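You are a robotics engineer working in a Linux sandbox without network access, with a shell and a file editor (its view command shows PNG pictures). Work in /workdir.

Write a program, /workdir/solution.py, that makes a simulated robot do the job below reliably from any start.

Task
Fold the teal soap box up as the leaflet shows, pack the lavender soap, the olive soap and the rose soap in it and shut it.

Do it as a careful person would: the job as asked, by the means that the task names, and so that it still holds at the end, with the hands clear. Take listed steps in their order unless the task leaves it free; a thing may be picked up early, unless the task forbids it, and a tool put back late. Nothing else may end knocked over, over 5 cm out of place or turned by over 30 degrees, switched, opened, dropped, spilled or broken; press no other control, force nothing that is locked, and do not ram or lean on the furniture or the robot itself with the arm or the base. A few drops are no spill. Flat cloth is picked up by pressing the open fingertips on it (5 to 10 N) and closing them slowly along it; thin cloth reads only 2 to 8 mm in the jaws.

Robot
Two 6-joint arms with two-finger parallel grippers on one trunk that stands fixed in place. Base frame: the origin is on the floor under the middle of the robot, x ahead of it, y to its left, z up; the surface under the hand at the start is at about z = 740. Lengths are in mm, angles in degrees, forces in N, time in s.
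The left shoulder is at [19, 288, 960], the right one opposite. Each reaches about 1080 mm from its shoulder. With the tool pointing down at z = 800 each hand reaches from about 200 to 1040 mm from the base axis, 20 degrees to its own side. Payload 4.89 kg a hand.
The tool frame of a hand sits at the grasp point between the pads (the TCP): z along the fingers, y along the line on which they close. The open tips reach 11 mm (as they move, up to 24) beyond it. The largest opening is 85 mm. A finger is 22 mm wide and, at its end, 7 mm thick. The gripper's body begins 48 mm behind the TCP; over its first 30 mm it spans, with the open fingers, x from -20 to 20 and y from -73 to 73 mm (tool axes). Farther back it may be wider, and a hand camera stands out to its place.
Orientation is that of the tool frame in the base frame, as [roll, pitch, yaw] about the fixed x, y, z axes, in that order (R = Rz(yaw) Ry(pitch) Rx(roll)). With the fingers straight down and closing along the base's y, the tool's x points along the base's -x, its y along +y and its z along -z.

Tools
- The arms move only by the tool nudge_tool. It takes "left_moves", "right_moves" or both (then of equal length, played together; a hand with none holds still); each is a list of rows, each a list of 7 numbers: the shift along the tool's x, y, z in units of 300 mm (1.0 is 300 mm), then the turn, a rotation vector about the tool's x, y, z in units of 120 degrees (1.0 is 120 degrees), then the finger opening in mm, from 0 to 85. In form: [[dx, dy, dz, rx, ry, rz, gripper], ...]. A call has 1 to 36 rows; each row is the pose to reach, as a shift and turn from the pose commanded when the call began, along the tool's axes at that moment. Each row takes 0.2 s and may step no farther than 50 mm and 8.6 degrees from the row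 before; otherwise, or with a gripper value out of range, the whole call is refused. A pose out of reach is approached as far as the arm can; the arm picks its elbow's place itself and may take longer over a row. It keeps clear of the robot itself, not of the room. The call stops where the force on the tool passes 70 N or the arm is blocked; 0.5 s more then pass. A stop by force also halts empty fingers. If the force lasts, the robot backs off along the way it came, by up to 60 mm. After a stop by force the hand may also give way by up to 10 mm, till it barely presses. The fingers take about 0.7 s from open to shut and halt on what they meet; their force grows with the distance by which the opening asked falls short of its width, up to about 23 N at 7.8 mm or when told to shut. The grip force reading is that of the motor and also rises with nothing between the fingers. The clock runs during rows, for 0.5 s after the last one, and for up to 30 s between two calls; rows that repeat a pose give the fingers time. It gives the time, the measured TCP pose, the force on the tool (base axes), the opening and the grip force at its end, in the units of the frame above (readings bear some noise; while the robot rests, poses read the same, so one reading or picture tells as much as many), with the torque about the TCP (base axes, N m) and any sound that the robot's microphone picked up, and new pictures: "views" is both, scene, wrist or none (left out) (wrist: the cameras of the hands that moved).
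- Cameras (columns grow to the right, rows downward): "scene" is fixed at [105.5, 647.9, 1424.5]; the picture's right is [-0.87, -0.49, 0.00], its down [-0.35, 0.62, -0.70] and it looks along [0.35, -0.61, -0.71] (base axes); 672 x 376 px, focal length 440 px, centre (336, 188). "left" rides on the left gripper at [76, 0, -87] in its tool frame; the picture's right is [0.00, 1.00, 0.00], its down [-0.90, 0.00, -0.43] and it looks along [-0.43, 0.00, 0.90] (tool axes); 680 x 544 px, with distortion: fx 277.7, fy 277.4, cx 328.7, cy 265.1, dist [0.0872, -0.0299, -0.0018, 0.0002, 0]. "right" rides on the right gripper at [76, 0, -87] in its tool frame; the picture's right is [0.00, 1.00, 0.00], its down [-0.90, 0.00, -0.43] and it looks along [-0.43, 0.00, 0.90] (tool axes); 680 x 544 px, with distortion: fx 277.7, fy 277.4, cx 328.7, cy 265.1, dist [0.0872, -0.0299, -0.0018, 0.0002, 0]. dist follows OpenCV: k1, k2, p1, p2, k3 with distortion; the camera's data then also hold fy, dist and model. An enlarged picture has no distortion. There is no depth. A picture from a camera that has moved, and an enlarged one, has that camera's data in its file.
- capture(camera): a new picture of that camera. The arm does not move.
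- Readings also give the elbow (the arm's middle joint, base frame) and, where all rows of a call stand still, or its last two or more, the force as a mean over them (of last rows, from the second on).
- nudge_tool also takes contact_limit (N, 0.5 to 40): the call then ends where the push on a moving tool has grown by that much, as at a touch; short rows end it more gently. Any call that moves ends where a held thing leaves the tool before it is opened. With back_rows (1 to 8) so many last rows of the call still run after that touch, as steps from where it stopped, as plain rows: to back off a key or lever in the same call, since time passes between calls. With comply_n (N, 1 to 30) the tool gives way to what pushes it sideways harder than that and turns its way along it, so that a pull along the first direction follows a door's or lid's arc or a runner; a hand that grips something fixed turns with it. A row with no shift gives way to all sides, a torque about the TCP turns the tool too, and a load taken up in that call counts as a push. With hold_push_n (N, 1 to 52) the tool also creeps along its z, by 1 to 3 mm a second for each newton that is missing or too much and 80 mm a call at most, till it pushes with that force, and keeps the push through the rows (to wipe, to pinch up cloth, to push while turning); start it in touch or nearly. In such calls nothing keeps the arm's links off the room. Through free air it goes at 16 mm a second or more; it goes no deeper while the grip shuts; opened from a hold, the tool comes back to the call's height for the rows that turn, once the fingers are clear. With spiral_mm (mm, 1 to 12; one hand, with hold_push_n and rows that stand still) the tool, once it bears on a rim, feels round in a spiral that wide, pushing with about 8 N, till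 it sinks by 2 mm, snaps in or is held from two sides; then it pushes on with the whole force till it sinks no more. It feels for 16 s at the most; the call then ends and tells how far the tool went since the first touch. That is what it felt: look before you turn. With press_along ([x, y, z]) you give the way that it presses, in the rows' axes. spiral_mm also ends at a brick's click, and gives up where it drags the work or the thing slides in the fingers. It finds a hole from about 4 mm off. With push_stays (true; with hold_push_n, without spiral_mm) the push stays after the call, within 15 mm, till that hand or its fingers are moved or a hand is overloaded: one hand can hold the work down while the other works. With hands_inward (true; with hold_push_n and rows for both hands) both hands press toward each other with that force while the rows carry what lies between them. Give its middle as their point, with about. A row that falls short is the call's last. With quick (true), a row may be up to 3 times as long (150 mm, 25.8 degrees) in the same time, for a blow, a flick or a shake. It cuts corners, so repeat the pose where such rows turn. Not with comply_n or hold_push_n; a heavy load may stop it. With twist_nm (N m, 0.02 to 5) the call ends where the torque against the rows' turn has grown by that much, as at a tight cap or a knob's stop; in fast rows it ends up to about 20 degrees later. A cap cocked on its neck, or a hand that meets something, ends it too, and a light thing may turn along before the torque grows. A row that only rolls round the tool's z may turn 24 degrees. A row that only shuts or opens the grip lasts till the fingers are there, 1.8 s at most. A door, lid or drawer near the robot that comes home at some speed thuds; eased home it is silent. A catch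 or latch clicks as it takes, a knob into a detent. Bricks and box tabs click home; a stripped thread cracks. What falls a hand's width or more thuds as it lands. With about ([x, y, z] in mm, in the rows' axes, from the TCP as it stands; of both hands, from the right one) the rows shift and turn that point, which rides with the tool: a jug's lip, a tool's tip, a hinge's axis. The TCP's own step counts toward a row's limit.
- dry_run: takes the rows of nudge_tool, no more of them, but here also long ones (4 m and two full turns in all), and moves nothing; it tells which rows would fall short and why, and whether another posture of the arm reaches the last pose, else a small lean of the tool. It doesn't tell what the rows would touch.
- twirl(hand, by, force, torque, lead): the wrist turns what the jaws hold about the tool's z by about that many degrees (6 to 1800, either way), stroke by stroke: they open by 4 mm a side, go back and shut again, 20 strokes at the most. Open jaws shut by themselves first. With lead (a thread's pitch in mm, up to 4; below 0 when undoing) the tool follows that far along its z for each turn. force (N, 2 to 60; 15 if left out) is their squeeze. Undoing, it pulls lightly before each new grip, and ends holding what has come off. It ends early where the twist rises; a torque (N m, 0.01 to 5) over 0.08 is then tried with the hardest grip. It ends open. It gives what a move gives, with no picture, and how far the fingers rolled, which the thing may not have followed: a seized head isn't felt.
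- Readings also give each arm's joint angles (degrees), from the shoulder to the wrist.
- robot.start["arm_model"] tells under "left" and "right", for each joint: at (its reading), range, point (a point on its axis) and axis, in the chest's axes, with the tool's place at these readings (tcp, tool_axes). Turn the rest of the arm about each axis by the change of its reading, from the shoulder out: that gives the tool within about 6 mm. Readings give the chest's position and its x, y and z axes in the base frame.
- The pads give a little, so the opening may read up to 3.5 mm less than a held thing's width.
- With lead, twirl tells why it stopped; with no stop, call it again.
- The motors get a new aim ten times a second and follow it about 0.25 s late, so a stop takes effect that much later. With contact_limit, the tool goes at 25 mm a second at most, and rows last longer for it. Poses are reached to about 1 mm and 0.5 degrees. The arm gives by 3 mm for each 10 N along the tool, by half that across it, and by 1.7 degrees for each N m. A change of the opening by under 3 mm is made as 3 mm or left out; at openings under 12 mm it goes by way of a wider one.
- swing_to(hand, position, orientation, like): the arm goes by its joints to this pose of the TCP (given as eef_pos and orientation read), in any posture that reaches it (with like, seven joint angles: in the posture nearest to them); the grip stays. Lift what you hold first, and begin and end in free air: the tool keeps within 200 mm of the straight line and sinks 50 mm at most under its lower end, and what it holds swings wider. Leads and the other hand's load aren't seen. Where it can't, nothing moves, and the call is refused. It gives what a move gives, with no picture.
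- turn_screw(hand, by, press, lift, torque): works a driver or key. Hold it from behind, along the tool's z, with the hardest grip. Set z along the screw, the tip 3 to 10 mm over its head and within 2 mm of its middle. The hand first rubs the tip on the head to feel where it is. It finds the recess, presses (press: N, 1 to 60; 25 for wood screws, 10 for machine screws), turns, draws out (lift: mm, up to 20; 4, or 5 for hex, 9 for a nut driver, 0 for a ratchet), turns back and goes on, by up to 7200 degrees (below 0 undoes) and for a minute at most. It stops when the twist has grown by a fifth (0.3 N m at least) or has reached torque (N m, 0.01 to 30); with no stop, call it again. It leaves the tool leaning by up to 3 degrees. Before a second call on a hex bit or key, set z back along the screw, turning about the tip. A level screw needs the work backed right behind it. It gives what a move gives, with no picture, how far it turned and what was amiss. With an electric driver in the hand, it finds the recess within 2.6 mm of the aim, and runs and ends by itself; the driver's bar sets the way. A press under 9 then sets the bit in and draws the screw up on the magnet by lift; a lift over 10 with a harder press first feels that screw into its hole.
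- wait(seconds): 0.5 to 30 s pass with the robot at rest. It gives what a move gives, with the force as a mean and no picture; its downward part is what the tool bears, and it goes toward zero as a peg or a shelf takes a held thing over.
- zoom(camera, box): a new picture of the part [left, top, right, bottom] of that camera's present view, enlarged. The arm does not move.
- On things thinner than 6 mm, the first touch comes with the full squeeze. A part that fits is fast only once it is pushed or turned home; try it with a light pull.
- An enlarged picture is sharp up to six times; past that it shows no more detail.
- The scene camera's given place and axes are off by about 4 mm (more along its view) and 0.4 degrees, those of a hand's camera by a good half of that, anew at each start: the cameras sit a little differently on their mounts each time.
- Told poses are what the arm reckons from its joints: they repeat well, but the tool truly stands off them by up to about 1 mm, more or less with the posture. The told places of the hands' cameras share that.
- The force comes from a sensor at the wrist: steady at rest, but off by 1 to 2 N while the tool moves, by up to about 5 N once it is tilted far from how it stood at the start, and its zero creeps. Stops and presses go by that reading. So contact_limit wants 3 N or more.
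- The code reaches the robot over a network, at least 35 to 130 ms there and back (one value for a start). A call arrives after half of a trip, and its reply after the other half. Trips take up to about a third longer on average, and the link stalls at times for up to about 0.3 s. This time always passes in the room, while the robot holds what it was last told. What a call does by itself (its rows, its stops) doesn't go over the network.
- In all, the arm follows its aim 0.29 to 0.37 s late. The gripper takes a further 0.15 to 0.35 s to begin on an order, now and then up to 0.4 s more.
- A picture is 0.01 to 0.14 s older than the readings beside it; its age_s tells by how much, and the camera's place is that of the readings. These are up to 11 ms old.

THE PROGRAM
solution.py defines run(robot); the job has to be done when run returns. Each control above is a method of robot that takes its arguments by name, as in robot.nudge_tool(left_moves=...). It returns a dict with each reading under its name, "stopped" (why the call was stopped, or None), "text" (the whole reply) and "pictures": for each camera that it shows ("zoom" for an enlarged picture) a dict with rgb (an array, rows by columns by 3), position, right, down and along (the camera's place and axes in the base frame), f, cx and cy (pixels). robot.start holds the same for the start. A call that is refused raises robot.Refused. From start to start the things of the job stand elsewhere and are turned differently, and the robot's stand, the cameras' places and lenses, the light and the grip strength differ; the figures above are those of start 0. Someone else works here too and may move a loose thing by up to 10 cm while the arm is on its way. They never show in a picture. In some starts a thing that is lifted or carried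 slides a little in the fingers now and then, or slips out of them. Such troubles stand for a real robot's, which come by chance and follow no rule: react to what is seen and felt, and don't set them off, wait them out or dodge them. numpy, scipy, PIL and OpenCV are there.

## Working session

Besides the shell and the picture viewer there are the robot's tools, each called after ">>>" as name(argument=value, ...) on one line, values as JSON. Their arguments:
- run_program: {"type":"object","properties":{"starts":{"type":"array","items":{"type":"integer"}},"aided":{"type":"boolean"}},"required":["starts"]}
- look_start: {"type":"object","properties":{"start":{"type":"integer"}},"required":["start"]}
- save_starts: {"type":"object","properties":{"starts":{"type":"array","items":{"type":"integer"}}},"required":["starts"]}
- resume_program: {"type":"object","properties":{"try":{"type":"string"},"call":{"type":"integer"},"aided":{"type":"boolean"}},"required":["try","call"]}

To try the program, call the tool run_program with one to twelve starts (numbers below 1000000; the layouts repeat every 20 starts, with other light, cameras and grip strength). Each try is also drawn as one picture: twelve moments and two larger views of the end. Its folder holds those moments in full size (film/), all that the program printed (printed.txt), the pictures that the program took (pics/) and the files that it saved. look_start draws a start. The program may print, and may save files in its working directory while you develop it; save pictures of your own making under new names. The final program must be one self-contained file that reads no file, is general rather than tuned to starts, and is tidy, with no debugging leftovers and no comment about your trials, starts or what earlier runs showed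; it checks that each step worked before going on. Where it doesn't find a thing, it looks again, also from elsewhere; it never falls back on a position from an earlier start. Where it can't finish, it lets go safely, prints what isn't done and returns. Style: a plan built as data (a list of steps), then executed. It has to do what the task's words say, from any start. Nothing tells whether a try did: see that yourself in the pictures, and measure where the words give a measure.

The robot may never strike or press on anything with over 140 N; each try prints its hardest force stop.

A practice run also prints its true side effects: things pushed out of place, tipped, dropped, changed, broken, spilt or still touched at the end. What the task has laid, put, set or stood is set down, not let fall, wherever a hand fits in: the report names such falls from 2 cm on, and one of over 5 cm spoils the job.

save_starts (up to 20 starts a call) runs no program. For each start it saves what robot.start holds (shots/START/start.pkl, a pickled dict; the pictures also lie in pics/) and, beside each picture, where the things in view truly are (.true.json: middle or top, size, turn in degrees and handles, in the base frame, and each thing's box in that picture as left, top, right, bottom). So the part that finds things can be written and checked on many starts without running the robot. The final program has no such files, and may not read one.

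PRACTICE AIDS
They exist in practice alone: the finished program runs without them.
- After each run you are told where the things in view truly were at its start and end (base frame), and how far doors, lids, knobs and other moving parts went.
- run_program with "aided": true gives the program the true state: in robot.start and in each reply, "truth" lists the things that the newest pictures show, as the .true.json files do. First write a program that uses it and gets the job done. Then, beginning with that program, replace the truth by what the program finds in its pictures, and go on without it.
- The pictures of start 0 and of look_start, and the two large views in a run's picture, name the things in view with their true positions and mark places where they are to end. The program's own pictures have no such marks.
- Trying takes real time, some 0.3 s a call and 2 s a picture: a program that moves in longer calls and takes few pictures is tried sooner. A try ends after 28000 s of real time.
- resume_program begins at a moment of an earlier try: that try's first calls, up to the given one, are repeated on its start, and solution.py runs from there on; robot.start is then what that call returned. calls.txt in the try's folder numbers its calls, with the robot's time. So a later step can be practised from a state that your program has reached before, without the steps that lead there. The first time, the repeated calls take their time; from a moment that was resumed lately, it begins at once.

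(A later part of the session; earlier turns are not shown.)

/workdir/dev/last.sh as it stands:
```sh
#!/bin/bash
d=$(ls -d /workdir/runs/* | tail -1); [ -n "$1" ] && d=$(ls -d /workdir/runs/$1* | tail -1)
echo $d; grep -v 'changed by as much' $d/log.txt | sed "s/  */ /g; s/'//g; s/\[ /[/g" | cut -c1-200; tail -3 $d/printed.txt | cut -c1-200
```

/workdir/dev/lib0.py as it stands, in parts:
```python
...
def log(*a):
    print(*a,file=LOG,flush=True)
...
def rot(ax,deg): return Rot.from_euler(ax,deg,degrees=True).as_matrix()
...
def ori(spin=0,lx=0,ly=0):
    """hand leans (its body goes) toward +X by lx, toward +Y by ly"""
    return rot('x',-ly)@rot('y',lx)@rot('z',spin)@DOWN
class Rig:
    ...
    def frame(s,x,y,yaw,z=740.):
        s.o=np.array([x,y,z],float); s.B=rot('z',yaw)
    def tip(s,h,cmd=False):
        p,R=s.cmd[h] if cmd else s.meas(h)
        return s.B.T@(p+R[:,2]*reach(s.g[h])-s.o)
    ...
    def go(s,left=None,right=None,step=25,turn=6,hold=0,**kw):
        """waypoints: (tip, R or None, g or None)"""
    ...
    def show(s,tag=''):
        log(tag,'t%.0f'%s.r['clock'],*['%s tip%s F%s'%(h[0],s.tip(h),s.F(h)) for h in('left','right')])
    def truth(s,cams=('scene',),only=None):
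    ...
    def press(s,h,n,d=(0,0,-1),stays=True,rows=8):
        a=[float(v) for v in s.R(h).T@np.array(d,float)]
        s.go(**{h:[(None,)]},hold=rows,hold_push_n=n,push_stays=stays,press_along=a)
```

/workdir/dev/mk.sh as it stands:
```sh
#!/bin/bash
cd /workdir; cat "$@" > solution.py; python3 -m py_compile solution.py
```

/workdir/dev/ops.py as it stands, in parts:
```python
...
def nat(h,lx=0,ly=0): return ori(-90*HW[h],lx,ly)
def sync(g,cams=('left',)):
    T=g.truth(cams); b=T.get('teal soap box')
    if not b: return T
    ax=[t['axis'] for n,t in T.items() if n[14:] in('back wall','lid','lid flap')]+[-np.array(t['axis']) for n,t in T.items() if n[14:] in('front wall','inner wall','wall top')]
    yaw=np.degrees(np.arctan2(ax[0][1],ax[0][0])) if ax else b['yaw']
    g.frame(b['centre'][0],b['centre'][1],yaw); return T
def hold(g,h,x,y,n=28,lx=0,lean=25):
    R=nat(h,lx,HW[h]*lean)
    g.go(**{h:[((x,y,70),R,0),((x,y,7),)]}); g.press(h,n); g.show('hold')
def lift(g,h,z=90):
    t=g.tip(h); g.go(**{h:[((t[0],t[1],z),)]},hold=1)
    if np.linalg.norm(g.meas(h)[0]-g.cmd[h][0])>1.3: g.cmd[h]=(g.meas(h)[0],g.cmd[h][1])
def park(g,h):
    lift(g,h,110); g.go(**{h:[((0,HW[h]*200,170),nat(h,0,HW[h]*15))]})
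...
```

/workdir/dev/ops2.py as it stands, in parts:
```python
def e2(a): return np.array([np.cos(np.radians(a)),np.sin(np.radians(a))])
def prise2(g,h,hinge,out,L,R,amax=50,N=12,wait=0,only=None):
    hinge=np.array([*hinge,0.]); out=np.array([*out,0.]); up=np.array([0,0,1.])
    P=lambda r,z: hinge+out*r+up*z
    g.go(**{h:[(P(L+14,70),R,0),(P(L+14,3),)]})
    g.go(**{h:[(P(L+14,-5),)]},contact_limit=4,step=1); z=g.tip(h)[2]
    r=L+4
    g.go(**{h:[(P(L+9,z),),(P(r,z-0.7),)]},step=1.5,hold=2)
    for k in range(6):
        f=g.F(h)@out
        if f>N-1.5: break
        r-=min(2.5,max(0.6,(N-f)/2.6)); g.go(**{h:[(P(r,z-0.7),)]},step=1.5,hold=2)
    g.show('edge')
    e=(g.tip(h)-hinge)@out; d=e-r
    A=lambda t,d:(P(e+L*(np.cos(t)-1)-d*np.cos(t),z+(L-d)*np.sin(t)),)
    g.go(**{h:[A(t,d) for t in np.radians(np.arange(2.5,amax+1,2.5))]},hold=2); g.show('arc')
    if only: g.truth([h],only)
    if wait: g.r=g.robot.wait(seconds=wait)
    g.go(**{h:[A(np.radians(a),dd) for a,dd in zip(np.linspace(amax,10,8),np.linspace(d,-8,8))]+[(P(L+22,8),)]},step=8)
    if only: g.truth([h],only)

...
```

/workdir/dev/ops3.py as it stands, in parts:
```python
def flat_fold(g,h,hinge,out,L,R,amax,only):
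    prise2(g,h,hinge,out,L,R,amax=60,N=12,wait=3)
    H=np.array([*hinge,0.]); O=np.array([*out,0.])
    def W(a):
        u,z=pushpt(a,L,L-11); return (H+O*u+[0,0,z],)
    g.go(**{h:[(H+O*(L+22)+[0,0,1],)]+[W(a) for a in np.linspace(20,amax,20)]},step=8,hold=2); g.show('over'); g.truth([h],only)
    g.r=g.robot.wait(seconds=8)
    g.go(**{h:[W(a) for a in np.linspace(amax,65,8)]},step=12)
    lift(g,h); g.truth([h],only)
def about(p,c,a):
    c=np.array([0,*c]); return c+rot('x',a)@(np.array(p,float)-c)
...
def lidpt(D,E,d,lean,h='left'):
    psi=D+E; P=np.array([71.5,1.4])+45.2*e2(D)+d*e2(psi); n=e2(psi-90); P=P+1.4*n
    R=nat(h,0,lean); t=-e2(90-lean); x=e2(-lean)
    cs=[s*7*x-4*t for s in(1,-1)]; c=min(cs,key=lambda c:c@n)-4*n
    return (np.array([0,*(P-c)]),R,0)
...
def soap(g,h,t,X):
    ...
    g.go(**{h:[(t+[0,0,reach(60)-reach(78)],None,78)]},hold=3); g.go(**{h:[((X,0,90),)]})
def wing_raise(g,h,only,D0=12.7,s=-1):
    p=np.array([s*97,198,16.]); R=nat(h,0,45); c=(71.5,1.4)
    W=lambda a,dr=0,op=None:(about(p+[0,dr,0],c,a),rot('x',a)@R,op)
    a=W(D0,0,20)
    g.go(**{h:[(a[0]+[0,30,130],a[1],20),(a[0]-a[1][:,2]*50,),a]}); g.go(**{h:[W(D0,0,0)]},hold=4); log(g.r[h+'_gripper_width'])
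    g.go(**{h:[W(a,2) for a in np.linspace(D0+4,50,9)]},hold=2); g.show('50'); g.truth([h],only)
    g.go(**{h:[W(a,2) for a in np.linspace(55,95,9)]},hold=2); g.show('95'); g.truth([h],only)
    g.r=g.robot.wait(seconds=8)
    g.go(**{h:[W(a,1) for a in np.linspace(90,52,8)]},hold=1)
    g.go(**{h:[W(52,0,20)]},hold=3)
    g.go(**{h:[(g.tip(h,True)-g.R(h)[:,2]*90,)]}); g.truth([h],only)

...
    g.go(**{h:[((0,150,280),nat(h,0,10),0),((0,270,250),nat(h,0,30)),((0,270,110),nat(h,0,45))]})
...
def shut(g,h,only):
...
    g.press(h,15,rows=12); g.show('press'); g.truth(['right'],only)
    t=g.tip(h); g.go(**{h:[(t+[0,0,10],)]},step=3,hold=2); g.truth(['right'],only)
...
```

```bash
cd /workdir
grep -n -E '^2(3[0-9]|4[0-9]) ' runs/020_start10/calls.txt | cut -d: -f2 | tr '\n' ';'
python3 - <<'EOF'
s=open('dev/ops3.py').read()
s=s[:s.index('def shut')]+'''
def back_home(g,h,only):
    g.go(**{h:[((0,150,280),nat(h,0,10),0),((0,270,250),nat(h,0,30)),((0,270,110),nat(h,0,45))]})
    P=lambda D,E,d=90: lidpt(D,E,d,np.interp(D+E,[45,90,180],[45,25,15]))
    g.go(**{h:[P(38,0)]+[P(D,5) for D in np.linspace(50,90,6)]},step=10,hold=2)
    for E in(10,15,20):
        g.go(**{h:[P(90,E)]},step=4,hold=2); g.show('E%d'%E); g.truth(['right'],only)
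    g.go(**{h:[P(90,0),P(70,0)]},step=10,hold=2); g.truth(['right'],only)
def shut(g,h,only):
    P=lambda E,d=85: lidpt(90,E,d,np.interp(E,[0,90],[25,30]))
    R=nat('right',0,-40)
    lift(g,'right',80); g.go(right=[((0,-58,70),R,0),((0,-61,57),)]); g.press('right',20); g.show('top')
    g.go(**{h:[P(E) for E in np.linspace(-10,50,9)]},step=10,hold=2); g.show('E50'); g.truth(['right'],only)
    R=nat('right',0,-20); c=np.array([0,11*np.cos(np.radians(20)),11*np.sin(np.radians(20))])
    lift(g,'right',62); g.go(right=[(np.array([0,-85,62])-c,R)])
    g.go(**{h:[P(E) for E in np.linspace(55,72,4)]},step=5,hold=2); g.show('E72'); g.truth(['right'],only)
    g.go(right=[(np.array([0,-59,58])-c,R)],step=4,hold=2); g.show('guide'); g.truth(['right'],only)
    g.go(**{h:[P(80)]},step=2,hold=2); g.show('E80'); g.truth(['right'],only)
    g.go(right=[(np.array([0,-100,62])-c,R)],step=10,hold=2)
    g.go(**{h:[P(90)]},step=2,hold=2); g.show('E90'); g.truth(['right'],only)
    g.press(h,15,rows=12); g.show('press'); g.truth(['right'],only)
    t=g.tip(h); g.go(**{h:[(t+[0,0,10],)]},step=3,hold=2); g.truth(['right'],only)
    g.go(**{h:[(t+[0,0,120],)]},step=10,hold=2); g.r=g.robot.wait(seconds=10); g.truth(['right',h])
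'''
open('dev/ops3.py','w').write(s)
EOF
cat > dev/e3.py <<'EOF'
def run(robot):
    g=Rig(robot); g.frame(454,-35.3,-2); g.g={'left':20,'right':0}
    only=('rlw','llw','lf','lid','bw','rbe','lbe')
    back_home(g,'left',only); shut(g,'left',only)
EOF
dev/mk.sh dev/lib0.py dev/ops.py dev/ops2.py dev/ops3.py dev/e3.py
```

```text
230 608.7 s nudge_tool;231 611.6 s nudge_tool;232 611.7 s capture;233 614.1 s nudge_tool;234 614.2 s capture;235 622.8 s wait;236 625.4 s nudge_tool;237 628.2 s nudge_tool;238 629.7 s nudge_tool;239 629.8 s capture;240 634.2 s nudge_tool;241 639.8 s nudge_tool;242 641.7 s nudge_tool;243 641.8 s capture;244 644.8 s nudge_tool;245 644.9 s capture;246 646.0 s nudge_tool;247 648.4 s nudge_tool;248 648.5 s capture;249 651.3 s nudge_tool;
```

>>> resume_program(try="020_start10", call=239, aided=true)

```text
start 10: the program ran to its end; ended at 696 s after 35 calls; force stops 0; side effects: none; picture: runs/021_start10/film.png
truly, at the start (base frame, mm): teal soap box middle [445.0, -35.0, 741.0], turned 0.0 degrees; lavender soap middle [360.0, -290.0, 749.0], turned 50.0 degrees; teal soap box inside top [445.0, -33.0, 743.0], turned 0.0 degrees; olive soap middle [611.0, -320.0, 749.0], turned 108.0 degrees; rose soap middle [611.0, -222.0, 749.0], turned -158.0 degrees; teal soap box right back ear middle [570.0, 58.0, 741.0], turned to 0.0 degrees (shut 90.0, open 0.0); box leaflet middle [745.0, 173.0, 873.0], turned -97.0 degrees; teal soap box right lid wing middle [561.0, 151.0, 741.0], turned to 0.0 degrees (shut 90.0, open 0.0); teal soap box right side middle [570.0, -36.0, 741.0], turned to 0.0 degrees (shut 90.0, open 0.0); teal soap box back wall middle [446.0, 60.0, 741.0], turned to -0.0 degrees (shut 90.0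, open 0.0); teal soap box lid middle [447.0, 149.0, 741.0], turned to -0.0 degrees (shut 90.0, open 0.0); teal soap box lid flap middle [448.0, 233.0, 741.0], turned to 0.0 degrees (shut 90.0, open 0.0); teal soap box right front ear middle [569.0, -132.0, 741.0], turned to -0.0 degrees (shut 90.0, open 0.0); teal soap box front wall middle [445.0, -129.0, 741.0], turned to -0.0 degrees (shut 90.0, open 0.0); teal soap box left back ear middle [322.0, 60.0, 741.0], turned to 0.0 degrees (shut 90.0, open 0.0); teal soap box left lid wing middle [333.0, 152.0, 741.0], turned to 0.0 degrees (shut 90.0, open 0.0)
truly, at the end (base frame, mm): teal soap box middle [454.0, -52.0, 741.0], turned -2.0 degrees; lavender soap middle [398.0, -50.0, 752.0], turned 88.0 degrees; rose soap middle [509.0, -53.0, 752.0], turned -92.0 degrees; teal soap box wall top middle [452.0, -121.0, 787.0], turned to 84.3 degrees (shut 90.0, open 0.0); teal soap box lid flap middle [456.0, -6.0, 899.0], turned to 92.7 degrees (shut 90.0, open 0.0); teal soap box front wall middle [452.0, -124.0, 764.0], turned to 89.4 degrees (shut 90.0, open 0.0); teal soap box inner wall middle [452.0, -117.0, 765.0], turned to 94.8 degrees (shut 90.0, open 0.0); teal soap box lid middle [457.0, 29.0, 841.0], turned to 54.0 degrees (shut 90.0, open 0.0); teal soap box left lid wing middle [359.0, 16.0, 839.0], turned to 89.0 degrees (shut 90.0, open 0.0); teal soap box right lid wing middle [555.0, 9.0, 839.0], turned to 85.5 degrees (shut 90.0, open 0.0); teal soap box left side middle [352.0, -49.0, 764.0], turned to 89.5 degrees (shut 90.0, open 0.0); teal soap box right side middle [556.0, -56.0, 764.0], turned to 89.4 degrees (shut 90.0, open 0.0); teal soap box back wall middle [457.0, 33.0, 759.0],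 turned to 51.5 degrees (shut 90.0, open 0.0); teal soap box left back ear middle [380.0, 19.0, 764.0], turned to 89.0 degrees (shut 90.0, open 0.0); teal soap box right back ear middle [533.0, 14.0, 764.0], turned to 88.1 degrees (shut 90.0, open 0.0); box leaflet middle [748.0, 173.0, 873.0], turned -97.0 degrees
truly, parts that move: teal soap box right back ear turns from 90 (shut) to 0 (open) degrees: 0 at the start, 0 to 90.2 on the way, 88.1 at the end; teal soap box right lid wing turns from 90 (shut) to 0 (open) degrees: 0 at the start, 0 to 87.6 on the way, 85.5 at the end; teal soap box right side turns from 90 (shut) to 0 (open) degrees: 0 at the start, 0 to 89.4 on the way, 89.4 at the end; teal soap box back wall turns from 90 (shut) to 0 (open) degrees: -0 at the start, -0 to 90.6 on the way, 51.5 at the end; teal soap box lid turns from 90 (shut) to 0 (open) degrees: -0 at the start, -2.9 to 92.3 on the way, 54 at the end; teal soap box lid flap turns from 90 (shut) to 0 (open) degrees: 0 at the start, 0 to 130 on the way, 92.7 at the end; teal soap box right front ear turns from 90 (shut) to 0 (open) degrees: -0 at the start, -0 to 89.6 on the way, 89.6 at the end; teal soap box front wall turns from 90 (shut) to 0 (open) degrees: -0 at the start, -0 to 89.4 on the way, 89.4 at the end
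```

```bash
cd /workdir; dev/last.sh
```

```text
/workdir/runs/021_start10
E10 t643 l tip[-0.2 66. 129. ] F[0.2 1.6 -1.1] r tip[0.1 -10.6 25.8] F[-1.4 0.4 19.6]
 {lid: 10.4, lf: 92.8, bw: 90.6, llw: 89.0, rlw: 85.4} ([454.0, -35.0, 741.0], -2.0, 0)
E15 t645 l tip[-0. 58.6 128.1] F[0.1 2.9 -0.4] r tip[0.1 -10.6 25.8] F[-1.4 0.2 19.6]
 {lid: 15.1, lf: 92.8, bw: 90.6, llw: 89.0, rlw: 85.4} ([454.0, -35.0, 741.0], -2.0, 0)
E20 t647 l tip[-0.1 51.8 125.9] F[0.1 2.9 0.6] r tip[0.1 -10.6 25.8] F[-1.4 0.3 19.6]
 {lid: 20.0, lf: 92.8, bw: 90.6, llw: 89.0, rlw: 85.4} ([454.0, -35.0, 741.0], -2.0, 0)
 {lid: 8.6, lf: 92.8, bw: 64.9, llw: 89.0, rlw: 85.4} ([454.0, -35.0, 741.0], -2.0, 0)
top t656 l tip[-0.1 126.2 119. ] F[0.5 0.7 -0.8] r tip[-0.1 -61.3 54.5] F[-3.9 0.2 17.9]
E50 t661 l tip[-0.5 14.7 98.2] F[0.9 2.1 0.9] r tip[0. -61.3 54.4] F[-4. 0.2 20.7]
 {lid: 49.7, lf: 92.8, bw: 90.6, llw: 89.0, rlw: 85.8, lbe: 91.1, rbe: 90.2} ([455.0, -35.0, 742.0], -2.0, 0)
E72 t667 l tip[-0.7 -15.6 77.2] F[0.5 0.9 2.2] r tip[-0.2 -95.2 58.6] F[-0.8 0. -0.7]
 {lid: 67.7, lf: 92.8, bw: 90.6, llw: 89.0, rlw: 86.8, lbe: 91.1, rbe: 90.2} ([454.0, -52.0, 741.0], -2.0, 0)
guide t669 l tip[-0.8 -15.4 76.9] F[0.8 1.6 1.2] r tip[-0.4 -69.2 54.5] F[-0.9 -1.5 -0.3]
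 {lf: 130.0, lid: 68.3, bw: 90.3, llw: 89.0, rlw: 86.8, lbe: 91.1, rbe: 89.9} ([454.0, -52.0, 741.0], -2.0, 0)
E80 t672 l tip[-0.5 -17. 73.9] F[-3.1 10. 20.9] r tip[-0.8 -71.4 51.7] F[0.3 -8.4 -2.7]
 {lf: 129.0, lid: 70.3, bw: 90.6, llw: 89.0, rlw: 86.9, lbe: 91.1, rbe: 90.1} ([454.0, -52.0, 741.0], -2.0, 0)
E90 t677 l tip[-0.6 -20.9 51.7] F[-0.2 0.3 3.2] r tip[-0. -109.5 58.4] F[-0.8 0.5 -0.5]
 {lid: 90.7, lf: 92.7, bw: 90.5, llw: 89.0, lbe: 90.9, rlw: 87.5, rbe: 90.0} ([454.0, -52.0, 741.0], -2.0, 0)
press t680 l tip[-0.6 -21. 49.4] F[-2.1 0.5 13.4] r tip[-0.2 -109.5 58.5] F[-0.8 0.5 -0.5]
 {lid: 92.3, lf: 92.7, bw: 90.6, llw: 89.0, lbe: 90.8, rbe: 90.0, rlw: 87.6} ([454.0, -52.0, 741.0], -2.0, 0)
 {lid: 89.0, lf: 92.7, bw: 90.2, llw: 89.0, lbe: 90.6, rlw: 87.5, rbe: 89.8} ([454.0, -52.0, 741.0], -2.0, 0)
 {wt: 84.3, lf: 92.7, fw: 89.4, iw: 94.8, lfe: 89.6, lid: 54.0, llw: 89.0, rlw: 85.5, ls: 89.5, rs: 89.4, bw: 51.5, lbe: 89.0, rbe: 88.1} ([454.0, -52.0, 741.0], -2.0, 0)
```

```bash
cd /workdir
tail -14 runs/021_start10/calls.txt | tr '\n' ';'
cat > dev/e3.py <<'EOF'
def run(robot):
    g=Rig(robot); g.frame(454,-52,-2); g.g={'left':0,'right':0}
    only=('rlw','llw','lf','lid','bw')
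    h='left'
    g.press(h,10); g.truth(['right'],only)
    g.go(right=[((0,-110,90),nat('right',0,-25)),((0,-52,70),),((0,-52,58),)]); g.press('right',40,rows=20); g.show('R'); g.truth([h],only)
    g.r=robot.wait(seconds=20); log(g.r['text'][-200:])
    lift(g,h,120); g.truth([h],only)
    t=g.tip('right')
    for dz in(12,20,40):
        g.go(right=[(t+[0,0,dz],)],step=2,hold=2); g.truth([h],only)
EOF
dev/mk.sh dev/lib0.py dev/ops.py dev/ops2.py dev/ops3.py dev/e3.py
```

```text
261 669.4 s capture;262 671.8 s nudge_tool;263 671.8 s capture;264 674.0 s nudge_tool;265 676.8 s nudge_tool;266 676.9 s capture;267 680.2 s nudge_tool;268 680.3 s capture;269 682.3 s nudge_tool;270 682.4 s capture;271 685.7 s nudge_tool;272 696.3 s wait;273 696.4 s capture;274 696.5 s capture;
```

>>> resume_program(try="021_start10", call=268, aided=true)

```text
start 10: the program ran to its end; ended at 720 s after 14 calls; force stops 0; side effects: wr gift box lid is still touched; picture: runs/022_start10/film.png
truly, at the start (base frame, mm): teal soap box middle [445.0, -35.0, 741.0], turned 0.0 degrees; lavender soap middle [360.0, -290.0, 749.0], turned 50.0 degrees; teal soap box inside top [445.0, -33.0, 743.0], turned 0.0 degrees; olive soap middle [611.0, -320.0, 749.0], turned 108.0 degrees; rose soap middle [611.0, -222.0, 749.0], turned -158.0 degrees; teal soap box right back ear middle [570.0, 58.0, 741.0], turned to 0.0 degrees (shut 90.0, open 0.0); box leaflet middle [745.0, 173.0, 873.0], turned -97.0 degrees; teal soap box right lid wing middle [561.0, 151.0, 741.0], turned to 0.0 degrees (shut 90.0, open 0.0); teal soap box right side middle [570.0, -36.0, 741.0], turned to 0.0 degrees (shut 90.0, open 0.0); teal soap box back wall middle [446.0, 60.0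, 741.0], turned to -0.0 degrees (shut 90.0, open 0.0); teal soap box lid middle [447.0, 149.0, 741.0], turned to -0.0 degrees (shut 90.0, open 0.0); teal soap box lid flap middle [448.0, 233.0, 741.0], turned to 0.0 degrees (shut 90.0, open 0.0); teal soap box right front ear middle [569.0, -132.0, 741.0], turned to -0.0 degrees (shut 90.0, open 0.0); teal soap box front wall middle [445.0, -129.0, 741.0], turned to -0.0 degrees (shut 90.0, open 0.0); teal soap box left back ear middle [322.0, 60.0, 741.0], turned to 0.0 degrees (shut 90.0, open 0.0); teal soap box left lid wing middle [333.0, 152.0, 741.0], turned to 0.0 degrees (shut 90.0, open 0.0)
truly, at the end (base frame, mm): teal soap box middle [454.0, -53.0, 741.0], turned -2.0 degrees; teal soap box lid flap middle [452.0, -111.0, 787.0], turned to 92.7 degrees (shut 90.0, open 0.0); teal soap box wall top middle [452.0, -121.0, 787.0], turned to 84.3 degrees (shut 90.0, open 0.0); teal soap box inner wall middle [452.0, -117.0, 765.0], turned to 94.8 degrees (shut 90.0, open 0.0); teal soap box front wall middle [452.0, -124.0, 764.0], turned to 89.4 degrees (shut 90.0, open 0.0); teal soap box lid middle [455.0, -44.0, 796.0], turned to 85.5 degrees (shut 90.0, open 0.0); teal soap box left lid wing middle [357.0, -46.0, 779.0], turned to 89.0 degrees (shut 90.0, open 0.0); teal soap box right lid wing middle [552.0, -53.0, 779.0], turned to 87.5 degrees (shut 90.0, open 0.0); teal soap box back wall middle [457.0, 20.0, 764.0], turned to 86.4 degrees (shut 90.0, open 0.0); teal soap box left side middle [353.0, -49.0, 764.0], turned to 89.5 degrees (shut 90.0, open 0.0); teal soap box right side middle [556.0, -56.0, 764.0], turned to 89.5 degrees (shut 90.0, open 0.0); box leaflet middle [748.0, 173.0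, 873.0], turned -97.0 degrees
truly, parts that move: teal soap box right back ear turns from 90 (shut) to 0 (open) degrees: 0 at the start, 0 to 90.2 on the way, 89.7 at the end; teal soap box right lid wing turns from 90 (shut) to 0 (open) degrees: 0 at the start, 0 to 87.6 on the way, 87.5 at the end; teal soap box right side turns from 90 (shut) to 0 (open) degrees: 0 at the start, 0 to 89.5 on the way, 89.5 at the end; teal soap box back wall turns from 90 (shut) to 0 (open) degrees: -0 at the start, -0 to 90.6 on the way, 86.4 at the end; teal soap box lid turns from 90 (shut) to 0 (open) degrees: -0 at the start, -1.9 to 93.2 on the way, 85.5 at the end; teal soap box lid flap turns from 90 (shut) to 0 (open) degrees: 0 at the start, 0 to 130 on the way, 92.7 at the end; teal soap box right front ear turns from 90 (shut) to 0 (open) degrees: -0 at the start, -0 to -0 on the way, -0 at the end; teal soap box front wall turns from 90 (shut) to 0 (open) degrees: -0 at the start, -0 to 89.4 on the way, 89.4 at the end
```

```bash
cd /workdir; dev/last.sh
```

```text
/workdir/runs/022_start10
 {lid: 92.3, lf: 92.7, bw: 90.5, llw: 89.0, rlw: 87.6} ([454.0, -52.0, 741.0], -2.0, 0)
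R t690 l tip[-1.1 -4.1 49.7] F[-0.3 0.2 10.2] r tip[0.2 -52.1 44.6] F[-5.2 0.7 32.7]
 {lid: 92.6, lf: 92.9, bw: 90.3, llw: 89.0, rlw: 87.6} ([454.0, -52.0, 741.0], -2.0, 0)
ngles: [9.6, 18.8, 0.0, 134.0, 158.6, 65.1, -77.2]
right_elbow: [194.1, -390.0, 1362.1]
chest position: [-0.7, 0.2, 960.0]
chest axes: [[1.0, 0.0, 0.0008], [0.0, 1.0, -0.0002], [-0.0008, 0.0002, 1.0]]
 {lf: 98.8, lid: 93.1, llw: 89.0, rlw: 87.6, bw: 90.1} ([454.0, -53.0, 741.0], -2.0, 0)
 {lf: 99.4, lid: 93.2, llw: 89.0, rlw: 87.6, bw: 90.0} ([454.0, -53.0, 741.0], -2.0, 0)
 {lf: 92.7, lid: 92.6, llw: 89.0, rlw: 87.6, bw: 88.4} ([454.0, -53.0, 741.0], -2.0, 0)
 {lf: 92.7, lid: 85.5, llw: 89.0, rlw: 87.5, bw: 86.4} ([454.0, -53.0, 741.0], -2.0, 0)
```

```bash
cd /workdir
python3 - <<'EOF'
s=open('dev/ops3.py').read()
s=s.replace("def flat_fold(g,h,hinge,out,L,R,amax,only):","def flat_fold(g,h,hinge,out,L,R,amax,only,wait=8):")
s=s.replace("""    g.r=g.robot.wait(seconds=8)
    g.go(**{h:[W(a) for a in np.linspace(amax,65,8)]},step=12)""","""    if wait: g.r=g.robot.wait(seconds=wait)
    g.go(**{h:[W(a) for a in np.linspace(amax,65 if wait else 30,8)]},step=12)""")
a=s.index("def wing_raise"); b=s.index("def back_home")
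s=s[:a]+'''def wing_raise(g,h,only,D0=0,s=-1):
    p=np.array([s*97,198,16.]); R=nat(h,0,32); c=(71.5,1.4)
    W=lambda a,dr=0,op=None:(about(p+[0,dr,0],c,a),rot('x',a)@R,op)
    a=W(D0,0,20)
    g.go(**{h:[(a[0]+[0,30,100],a[1],20),(a[0]-a[1][:,2]*50,),a]}); g.go(**{h:[W(D0,0,0)]},hold=4); log(g.r[h+'_gripper_width'])
    g.go(**{h:[W(a,1) for a in np.linspace(D0+4,58,12)]},hold=2); g.show('58'); g.truth([h],only)
    g.r=g.robot.wait(seconds=6)
    g.go(**{h:[W(a,.5) for a in np.linspace(54,28,6)]},hold=1)
    g.go(**{h:[W(28,0,20)]},hold=3)
    g.go(**{h:[(g.tip(h,True)-g.R(h)[:,2]*70,)]}); g.truth([h],only)
def back_home(g,h,only):
    g.go(**{h:[((0,310,170),nat(h,0,40),0),((0,300,40),nat(h,0,45))]})
    P=lambda D,E,d=112: lidpt(D,E,d,np.interp(D+E,[45,90,180],[45,25,15]))
    g.go(**{h:[((0,255,40),)]+[P(D,3) for D in np.linspace(30,90,9)]+[P(90,8)]},step=10,hold=2); g.show('up'); g.truth([h],only)
    g.r=g.robot.wait(seconds=8)
    g.go(**{h:[P(D,0) for D in np.linspace(85,35,6)]},step=15); g.truth([h],only)
'''
open('dev/ops3.py','w').write(s)
EOF
cat > dev/e3.py <<'EOF'
def run(robot):
    g=Rig(robot); g.frame(452,-35.5,-2)
    only=('fw','wt','iw','rs','ls')
    g.go(right=[((0,-68,110),nat('right',0,0),0),((0,-68,55),)]); g.press('right',20,rows=12)
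    lift(g,'right',110)
    only=('rlw','llw','lf','lid','bw')
    g.go(left=[((0,280,150),nat('left'))])
    g.go(right=[((0,135,110),nat('right',0,-25))])
    hold(g,'right',-15,135); flat_fold(g,'left',(97,200),(1,0),36.6,nat('left'),162,only)
    lift(g,'right',30); hold(g,'right',15,135); flat_fold(g,'left',(-97,200),(-1,0),36.6,nat('left'),159,only)
    g.go(left=[((0,300,110),ori(0))]); sync(g,['left'])
    flat_fold(g,'left',(0,249.7),(0,1),36.3,ori(0),92,only,wait=0)
    lift(g,'right',100); hold(g,'right',0,-15); sync(g,['left'])
    wing_raise(g,'left',only); back_home(g,'left',only)
    park(g,'right'); T=sync(g,['right','scene'])
    for n,X in(('lavender soap',-55),('rose soap',55),('olive soap',0)): soap(g,'right',T[n],X)
    sync(g,['right'])
EOF
dev/mk.sh dev/lib0.py dev/ops.py dev/ops2.py dev/ops3.py dev/e3.py
```

```text
(no output)
```

>>> resume_program(try="018_start10", call=115, aided=true)

```text
start 10: the program ran to its end; ended at 582 s after 103 calls; force stops 0; side effects: none; picture: runs/023_start10/film.png
truly, at the start (base frame, mm): teal soap box middle [445.0, -35.0, 741.0], turned 0.0 degrees; lavender soap middle [360.0, -290.0, 749.0], turned 50.0 degrees; teal soap box inside top [445.0, -33.0, 743.0], turned 0.0 degrees; olive soap middle [611.0, -320.0, 749.0], turned 108.0 degrees; rose soap middle [611.0, -222.0, 749.0], turned -158.0 degrees; teal soap box right back ear middle [570.0, 58.0, 741.0], turned to 0.0 degrees (shut 90.0, open 0.0); box leaflet middle [745.0, 173.0, 873.0], turned -97.0 degrees; teal soap box right lid wing middle [561.0, 151.0, 741.0], turned to 0.0 degrees (shut 90.0, open 0.0); teal soap box right side middle [570.0, -36.0, 741.0], turned to 0.0 degrees (shut 90.0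, open 0.0); teal soap box back wall middle [446.0, 60.0, 741.0], turned to -0.0 degrees (shut 90.0, open 0.0); teal soap box lid middle [447.0, 149.0, 741.0], turned to -0.0 degrees (shut 90.0, open 0.0); teal soap box lid flap middle [448.0, 233.0, 741.0], turned to 0.0 degrees (shut 90.0, open 0.0); teal soap box right front ear middle [569.0, -132.0, 741.0], turned to -0.0 degrees (shut 90.0, open 0.0); teal soap box front wall middle [445.0, -129.0, 741.0], turned to -0.0 degrees (shut 90.0, open 0.0); teal soap box left back ear middle [322.0, 60.0, 741.0], turned to 0.0 degrees (shut 90.0, open 0.0); teal soap box left lid wing middle [333.0, 152.0, 741.0], turned to 0.0 degrees (shut 90.0, open 0.0)
truly, at the end (base frame, mm): teal soap box middle [453.0, -36.0, 741.0], turned -2.0 degrees; lavender soap middle [397.0, -35.0, 752.0], turned 89.0 degrees; teal soap box inside top [453.0, -34.0, 743.0], turned -2.0 degrees; olive soap middle [452.0, -36.0, 752.0], turned 89.0 degrees; rose soap middle [508.0, -37.0, 752.0], turned -92.0 degrees; teal soap box lid flap middle [460.0, 160.0, 887.0], turned to 45.8 degrees (shut 90.0, open 0.0); teal soap box lid middle [458.0, 114.0, 821.0], turned to 0.5 degrees (shut 90.0, open 0.0); teal soap box wall top middle [451.0, -104.0, 787.0], turned to 84.8 degrees (shut 90.0, open 0.0); teal soap box inner wall middle [451.0, -100.0, 765.0], turned to 94.3 degrees (shut 90.0, open 0.0); teal soap box front wall middle [451.0, -107.0, 764.0], turned to 89.4 degrees (shut 90.0, open 0.0); teal soap box back wall middle [456.0, 52.0, 758.0], turned to 45.1 degrees (shut 90.0, open 0.0); teal soap box left lid wing middle [361.0, 107.0, 835.0], turned to 89.9 degrees (shut 90.0, open 0.0); teal soap box right lid wing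 middle [554.0, 101.0, 835.0], turned to 91.3 degrees (shut 90.0, open 0.0); teal soap box left front ear middle [378.0, -102.0, 765.0], turned to 89.6 degrees (shut 90.0, open 0.0); teal soap box left side middle [351.0, -32.0, 764.0], turned to 88.9 degrees (shut 90.0, open 0.0); teal soap box left back ear middle [379.0, 35.0, 764.0], turned to 91.1 degrees (shut 90.0, open 0.0)
truly, parts that move: teal soap box right back ear turns from 90 (shut) to 0 (open) degrees: 0 at the start, 0 to 89.8 on the way, 89.8 at the end; teal soap box right lid wing turns from 90 (shut) to 0 (open) degrees: 0 at the start, 0 to 153.5 on the way, 91.3 at the end; teal soap box right side turns from 90 (shut) to 0 (open) degrees: 0 at the start, 0 to 88.9 on the way, 88.9 at the end; teal soap box back wall turns from 90 (shut) to 0 (open) degrees: -0 at the start, -0.1 to 90.4 on the way, 45.1 at the end; teal soap box lid turns from 90 (shut) to 0 (open) degrees: -0 at the start, -0 to 8.3 on the way, 0.5 at the end; teal soap box lid flap turns from 90 (shut) to 0 (open) degrees: 0 at the start, 0 to 89.8 on the way, 45.8 at the end; teal soap box right front ear turns from 90 (shut) to 0 (open) degrees: -0 at the start, -0 to 90.3 on the way, 89.6 at the end; teal soap box front wall turns from 90 (shut) to 0 (open) degrees: -0 at the start, -0 to 90.2 on the way, 89.4 at the end
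```

```bash
cd /workdir; dev/last.sh | grep -v -E '^(hold|edge|arc|set|grip)'; tail -1 runs/023*/calls.txt
```

```text
/workdir/runs/023_start10
 text: [heard: click, click]
over t372 l tip[80.5 200.3 12.4] F[1.2 1. 4.1] r tip[-14.8 135.2 6.6] F[-5.3 -1.5 28.9]
 {rlw: 152.5, bw: -0.1, lid: 0.1, lf: 0.0, llw: 0.1} ([452.0, -35.0, 742.0], -1.0, 0)
 {bw: -0.1, lid: 0.1, rlw: 91.4, llw: 0.1, lf: 0.0} ([452.0, -35.0, 742.0], -1.0, 0)
over t421 l tip[-79.4 200.4 13. ] F[-2.4 -0.2 3.2] r tip[17. 135. 6.6] F[-1.1 -2.4 28.5]
 {llw: 153.5, bw: -0.1, lid: 0.1, rlw: 91.3, lf: 0.0} ([453.0, -35.0, 742.0], -2.0, 0)
 {bw: -0.1, lid: 0.1, llw: 91.7, rlw: 91.3, lf: 0.0} ([453.0, -35.0, 742.0], -2.0, 0)
 {rbe: 89.8, rlw: 91.3, lbe: 91.1, llw: 91.7, rs: 88.9, ls: 88.9, iw: 94.3, wt: 84.8} ([453.0, -35.0, 742.0], -2.0, 0)
over t467 l tip[1.7 263.6 18.7] F[-0.4 3.1 1.4] r tip[16.8 134.1 6.6] F[-1.1 -3.5 28.7]
 {lf: 89.8, bw: -0.1, lid: 0.1, rlw: 91.3, llw: 91.7} ([453.0, -35.0, 742.0], -2.0, 0)
 {bw: -0.1, lid: 0.1, rlw: 91.3, lf: 45.8, llw: 91.7} ([453.0, -35.0, 742.0], -2.0, 0)
 {iw: 94.3, fw: 89.4, wt: 84.8, lf: 45.8, rs: 88.9, ls: 88.9, rbe: 89.8, lbe: 91.1, rlw: 91.3} ([453.0, -35.0, 741.0], -2.0, 0)
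2.8
58 t490 l tip[-96.6 127.2 116.2] F[1.4 1. -3.3] r tip[0.8 -14.9 6.6] F[-5. 1. 28.7]
 {llw: 89.7, lid: 2.1, bw: 56.4, lf: 45.8} ([453.0, -35.0, 741.0], -2.0, 0)
 {llw: 89.9, bw: 25.9, lf: 45.8} ([453.0, -35.0, 741.0], -2.0, 0)
up t514 l tip[0.8 66. 151.8] F[0.5 1.2 -1.1] r tip[1.1 -15.1 6.6] F[-3.9 0.4 28.4]
 {lf: 45.8, lid: 8.3, bw: 90.4, llw: 89.9, rlw: 91.3} ([453.0, -35.0, 741.0], -2.0, 0)
 {lf: 45.8, lid: 0.6, bw: 45.2, llw: 89.9} ([453.0, -35.0, 741.0], -2.0, 0)
 {lf: 45.8, lid: 0.6, llw: 89.9, rlw: 91.3, bw: 45.1, rbe: 89.8, lbe: 91.1, wt: 84.8, fw: 89.4, iw: 94.3, ls: 88.9} ([453.0, -36.0, 741.0], -2.0, 0)
 {lf: 45.8, wt: 84.8, iw: 94.3, fw: 89.4, bw: 45.1, llw: 89.9, rlw: 91.3, lfe: 89.6, ls: 88.9, lbe: 91.1} ([453.0, -36.0, 741.0], -2.0, 0)
218 582.1 s capture
```

```bash
cd /workdir
python3 - <<'EOF'
s=open('dev/ops3.py').read()
a=s.index("def shut")
s=s[:a]+'''def flapedge(D,al,f):
    return np.array([71.5,1.4])+45.2*e2(D)+133*e2(180-al)+36.3*e2(180-al+f)
def shut(g,h,only):
    P=lambda D,E,d=50: lidpt(D,E,d,np.interp(D+E,[45,90,180],[45,35,30]))
    Q=lambda al,D=84: P(D,180-al-D)
    g.go(right=[((0,-62,100),nat('right',0,-40),0),((0,-61,57),)]); g.press('right',20); g.show('top')
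    g.go(**{h:[((0,270,110),nat(h,0,45),0)]+[P(D,3,112) for D in np.linspace(38,90,7)]+[P(90,10,112),P(90,15,80),P(90,25),P(90,35),P(88,47)]},step=10,hold=2); g.show('E45'); g.truth(['right'],only)
    lift(g,'right',75); g.go(right=[((0,-125,85),)])
    g.go(**{h:[Q(38,86),Q(33,85),Q(28)]},step=5,hold=2); g.show('28'); g.truth(['right'],only)
    def G(al,f,D=84):
        e=flapedge(D,al,f); return ((0,e[0]-12.4,max(49.5,e[1]-13)),nat('right'),0)
    g.go(right=[G(28,25)]+[G(28,f) for f in np.linspace(35,98,8)],step=10,hold=2); g.show('f'); g.truth(['right'],only)
    for als in ((25,22,19),(16,13)):
        g.go(right=[G(max(al,17),98) for al in als],left=[Q(al) for al in als],step=2,hold=2); g.show('%d'%als[-1]); g.truth(['right'],only)
    g.go(**{h:[Q(9,85)]},step=1,hold=2); g.show('9'); g.truth(['right'],only)
    g.go(right=[((0,-100,60),),((0,-130,120),nat('right',0,-15))],step=10,hold=2); g.truth(['right'],only)
    for al,D in((4,88),(0,90),(-4,90)):
        g.go(**{h:[Q(al,D)]},step=1,hold=2); g.show('%d'%al); g.truth(['right'],only)
    t=g.tip(h); g.go(**{h:[(t+[0,0,10],)]},step=3,hold=2); g.truth(['right'],only)
    g.go(**{h:[(t+[0,0,120],)]},step=10,hold=2); g.truth(['right'],only)
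    for k in range(3): g.r=g.robot.wait(seconds=30); g.truth(['right'],only)
'''
open('dev/ops3.py','w').write(s)
EOF
cat > dev/e3.py <<'EOF'
def run(robot):
    g=Rig(robot); g.frame(453,-35.5,-2); g.g={'left':0,'right':78}
    shut(g,'left',('rlw','llw','lf','lid','bw'))
EOF
dev/mk.sh dev/lib0.py dev/ops.py dev/ops2.py dev/ops3.py dev/e3.py
```

```text
Traceback (most recent call last):
  File "<stdin>", line 2, in <module>
ValueError: substring not found
```

>>> resume_program(try="023_start10", call=218, aided=true)

```text
start 10: the program crashed; ended at 582 s after 0 calls; force stops 0; side effects: none; picture: runs/024_start10/film.png
truly, at the start (base frame, mm): teal soap box middle [445.0, -35.0, 741.0], turned 0.0 degrees; lavender soap middle [360.0, -290.0, 749.0], turned 50.0 degrees; teal soap box inside top [445.0, -33.0, 743.0], turned 0.0 degrees; olive soap middle [611.0, -320.0, 749.0], turned 108.0 degrees; rose soap middle [611.0, -222.0, 749.0], turned -158.0 degrees; teal soap box right back ear middle [570.0, 58.0, 741.0], turned to 0.0 degrees (shut 90.0, open 0.0); box leaflet middle [745.0, 173.0, 873.0], turned -97.0 degrees; teal soap box right lid wing middle [561.0, 151.0, 741.0], turned to 0.0 degrees (shut 90.0, open 0.0); teal soap box right side middle [570.0, -36.0, 741.0], turned to 0.0 degrees (shut 90.0, open 0.0); teal soap box back wall middle [446.0, 60.0, 741.0], turned to -0.0 degrees (shut 90.0, open 0.0); teal soap box lid middle [447.0, 149.0, 741.0], turned to -0.0 degrees (shut 90.0, open 0.0); teal soap box lid flap middle [448.0, 233.0, 741.0], turned to 0.0 degrees (shut 90.0, open 0.0); teal soap box right front ear middle [569.0, -132.0, 741.0], turned to -0.0 degrees (shut 90.0, open 0.0);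 teal soap box front wall middle [445.0, -129.0, 741.0], turned to -0.0 degrees (shut 90.0, open 0.0); teal soap box left back ear middle [322.0, 60.0, 741.0], turned to 0.0 degrees (shut 90.0, open 0.0); teal soap box left lid wing middle [333.0, 152.0, 741.0], turned to 0.0 degrees (shut 90.0, open 0.0)
truly, at the end (base frame, mm): teal soap box middle [453.0, -36.0, 741.0], turned -2.0 degrees; lavender soap middle [397.0, -35.0, 752.0], turned 89.0 degrees; teal soap box inside top [453.0, -34.0, 743.0], turned -2.0 degrees; olive soap middle [452.0, -36.0, 752.0], turned 89.0 degrees; rose soap middle [508.0, -37.0, 752.0], turned -92.0 degrees; teal soap box lid flap middle [460.0, 160.0, 887.0], turned to 45.8 degrees (shut 90.0, open 0.0); teal soap box lid middle [458.0, 114.0, 821.0], turned to 0.5 degrees (shut 90.0, open 0.0); teal soap box wall top middle [451.0, -104.0, 787.0], turned to 84.8 degrees (shut 90.0, open 0.0); teal soap box inner wall middle [451.0, -100.0, 765.0], turned to 94.3 degrees (shut 90.0, open 0.0); teal soap box front wall middle [451.0, -107.0, 764.0], turned to 89.4 degrees (shut 90.0, open 0.0); teal soap box back wall middle [456.0, 52.0, 758.0], turned to 45.1 degrees (shut 90.0, open 0.0); teal soap box left lid wing middle [361.0, 107.0, 835.0], turned to 89.9 degrees (shut 90.0, open 0.0); teal soap box right lid wing middle [554.0, 101.0, 835.0], turned to 91.3 degrees (shut 90.0, open 0.0); teal soap box left front ear middle [378.0, -102.0, 765.0], turned to 89.6 degrees (shut 90.0, open 0.0); teal soap box right front ear middle [524.0, -106.0, 765.0], turned to 89.6 degrees (shut 90.0, open 0.0); teal soap box left side middle [351.0, -32.0, 764.0], turned to 88.9 degrees (shut 90.0, open 0.0)
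truly, parts that move: teal soap box right back ear turns from 90 (shut) to 0 (open) degrees: 0 at the start, 0 to 89.8 on the way, 89.8 at the end; teal soap box right lid wing turns from 90 (shut) to 0 (open) degrees: 0 at the start, 0 to 153.5 on the way, 91.3 at the end; teal soap box right side turns from 90 (shut) to 0 (open) degrees: 0 at the start, 0 to 88.9 on the way, 88.9 at the end; teal soap box back wall turns from 90 (shut) to 0 (open) degrees: -0 at the start, -0.1 to 90.4 on the way, 45.1 at the end; teal soap box lid turns from 90 (shut) to 0 (open) degrees: -0 at the start, -0 to 8.3 on the way, 0.5 at the end; teal soap box lid flap turns from 90 (shut) to 0 (open) degrees: 0 at the start, 0 to 89.8 on the way, 45.8 at the end; teal soap box right front ear turns from 90 (shut) to 0 (open) degrees: -0 at the start, -0 to 90.3 on the way, 89.6 at the end; teal soap box front wall turns from 90 (shut) to 0 (open) degrees: -0 at the start, -0 to 90.2 on the way, 89.4 at the end
Traceback (most recent call last):
  File "solution.py", line 255, in run
    shut(g,'left',('rlw','llw','lf','lid','bw'))
    ^^^^
NameError: name 'shut' is not defined
```

```bash
cd /workdir; dev/last.sh
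```

```text
/workdir/runs/024_start10
    shut(g,'left',('rlw','llw','lf','lid','bw'))
    ^^^^
NameError: name 'shut' is not defined
```

```bash
cd /workdir; cat > dev/ops4.py <<'EOF'
def flapedge(D,al,f):
    return np.array([71.5,1.4])+45.2*e2(D)+133*e2(180-al)+36.3*e2(180-al+f)
def shut(g,h,only):
    P=lambda D,E,d=50: lidpt(D,E,d,np.interp(D+E,[45,90,180],[45,35,30]))
    Q=lambda al,D=84: P(D,180-al-D)
    g.go(right=[((0,-62,100),nat('right',0,-40),0),((0,-61,57),)]); g.press('right',20); g.show('top')
    g.go(**{h:[((0,270,110),nat(h,0,45),0)]+[P(D,3,112) for D in np.linspace(38,90,7)]+[P(90,10,112),P(90,15,80),P(90,25),P(90,35),P(88,47)]},step=10,hold=2); g.show('E45'); g.truth(['right'],only)
    lift(g,'right',75); g.go(right=[((0,-125,85),)])
    g.go(**{h:[Q(38,86),Q(33,85),Q(28)]},step=5,hold=2); g.show('28'); g.truth(['right'],only)
    def G(al,f,D=84):
        e=flapedge(D,al,f); return ((0,e[0]-12.4,max(49.5,e[1]-13)),nat('right'),0)
    g.go(right=[G(28,25)]+[G(28,f) for f in np.linspace(35,98,8)],step=10,hold=2); g.show('f'); g.truth(['right'],only)
    for als in ((25,22,19),(16,13)):
        g.go(right=[G(max(al,17),98) for al in als],left=[Q(al) for al in als],step=2,hold=2); g.show('%d'%als[-1]); g.truth(['right'],only)
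    g.go(**{h:[Q(9,85)]},step=1,hold=2); g.show('9'); g.truth(['right'],only)
    g.go(right=[((0,-100,60),),((0,-130,120),nat('right',0,-15))],step=10,hold=2); g.truth(['right'],only)
    for al,D in((4,88),(0,90),(-4,90)):
        g.go(**{h:[Q(al,D)]},step=1,hold=2); g.show('%d'%al); g.truth(['right'],only)
    t=g.tip(h); g.go(**{h:[(t+[0,0,10],)]},step=3,hold=2); g.truth(['right'],only)
    g.go(**{h:[(t+[0,0,120],)]},step=10,hold=2); g.truth(['right'],only)
    for k in range(3): g.r=g.robot.wait(seconds=30); g.truth(['right'],only)
EOF
dev/mk.sh dev/lib0.py dev/ops.py dev/ops2.py dev/ops3.py dev/ops4.py dev/e3.py; python3 -m pyflakes solution.py 2>&1 | head -5; grep -c '^def shut' solution.py
```

```text
python3.13: No module named pyflakes
1
```

>>> resume_program(try="023_start10", call=218, aided=true)

```text
start 10: the program ran to its end; ended at 725 s after 35 calls; force stops 0; side effects: wr gift box flap is still touched; picture: runs/025_start10/film.png
truly, at the start (base frame, mm): teal soap box middle [445.0, -35.0, 741.0], turned 0.0 degrees; lavender soap middle [360.0, -290.0, 749.0], turned 50.0 degrees; teal soap box inside top [445.0, -33.0, 743.0], turned 0.0 degrees; olive soap middle [611.0, -320.0, 749.0], turned 108.0 degrees; rose soap middle [611.0, -222.0, 749.0], turned -158.0 degrees; teal soap box right back ear middle [570.0, 58.0, 741.0], turned to 0.0 degrees (shut 90.0, open 0.0); box leaflet middle [745.0, 173.0, 873.0], turned -97.0 degrees; teal soap box right lid wing middle [561.0, 151.0, 741.0], turned to 0.0 degrees (shut 90.0, open 0.0); teal soap box right side middle [570.0, -36.0, 741.0], turned to 0.0 degrees (shut 90.0, open 0.0); teal soap box back wall middle [446.0, 60.0, 741.0], turned to -0.0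 degrees (shut 90.0, open 0.0); teal soap box lid middle [447.0, 149.0, 741.0], turned to -0.0 degrees (shut 90.0, open 0.0); teal soap box lid flap middle [448.0, 233.0, 741.0], turned to 0.0 degrees (shut 90.0, open 0.0); teal soap box right front ear middle [569.0, -132.0, 741.0], turned to -0.0 degrees (shut 90.0, open 0.0); teal soap box front wall middle [445.0, -129.0, 741.0], turned to -0.0 degrees (shut 90.0, open 0.0); teal soap box left back ear middle [322.0, 60.0, 741.0], turned to 0.0 degrees (shut 90.0, open 0.0); teal soap box left lid wing middle [333.0, 152.0, 741.0], turned to 0.0 degrees (shut 90.0, open 0.0)
truly, at the end (base frame, mm): teal soap box middle [453.0, -54.0, 741.0], turned -2.0 degrees; lavender soap middle [397.0, -52.0, 752.0], turned 89.0 degrees; olive soap middle [452.0, -54.0, 752.0], turned 89.0 degrees; rose soap middle [508.0, -55.0, 752.0], turned -92.0 degrees; teal soap box lid flap middle [454.0, -17.0, 910.0], turned to 55.4 degrees (shut 90.0, open 0.0); teal soap box lid middle [456.0, 21.0, 842.0], turned to 52.4 degrees (shut 90.0, open 0.0); teal soap box wall top middle [451.0, -123.0, 787.0], turned to 84.7 degrees (shut 90.0, open 0.0); teal soap box front wall middle [451.0, -126.0, 764.0], turned to 89.4 degrees (shut 90.0, open 0.0); teal soap box inner wall middle [451.0, -119.0, 765.0], turned to 94.3 degrees (shut 90.0, open 0.0); teal soap box left lid wing middle [358.0, 8.0, 839.0], turned to 89.9 degrees (shut 90.0, open 0.0); teal soap box right lid wing middle [552.0, 1.0, 839.0], turned to 91.3 degrees (shut 90.0, open 0.0); teal soap box back wall middle [456.0, 30.0, 760.0], turned to 56.0 degrees (shut 90.0, open 0.0); teal soap box left back ear middle [379.0, 17.0, 764.0], turned to 88.1 degrees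 (shut 90.0, open 0.0); teal soap box right back ear middle [532.0, 12.0, 764.0], turned to 89.0 degrees (shut 90.0, open 0.0); teal soap box left side middle [351.0, -51.0, 764.0], turned to 88.9 degrees (shut 90.0, open 0.0); teal soap box right side middle [555.0, -58.0, 764.0], turned to 88.9 degrees (shut 90.0, open 0.0)
truly, parts that move: teal soap box right back ear turns from 90 (shut) to 0 (open) degrees: 0 at the start, 0 to 90.3 on the way, 89 at the end; teal soap box right lid wing turns from 90 (shut) to 0 (open) degrees: 0 at the start, 0 to 91.3 on the way, 91.3 at the end; teal soap box right side turns from 90 (shut) to 0 (open) degrees: 0 at the start, 0 to 88.9 on the way, 88.9 at the end; teal soap box back wall turns from 90 (shut) to 0 (open) degrees: -0 at the start, -0 to 90.7 on the way, 56 at the end; teal soap box lid turns from 90 (shut) to 0 (open) degrees: -0 at the start, -0 to 84.6 on the way, 52.4 at the end; teal soap box lid flap turns from 90 (shut) to 0 (open) degrees: 0 at the start, 0 to 118.6 on the way, 55.4 at the end; teal soap box right front ear turns from 90 (shut) to 0 (open) degrees: -0 at the start, -0 to -0 on the way, -0 at the end; teal soap box front wall turns from 90 (shut) to 0 (open) degrees: -0 at the start, -0 to 89.4 on the way, 89.4 at the end
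```

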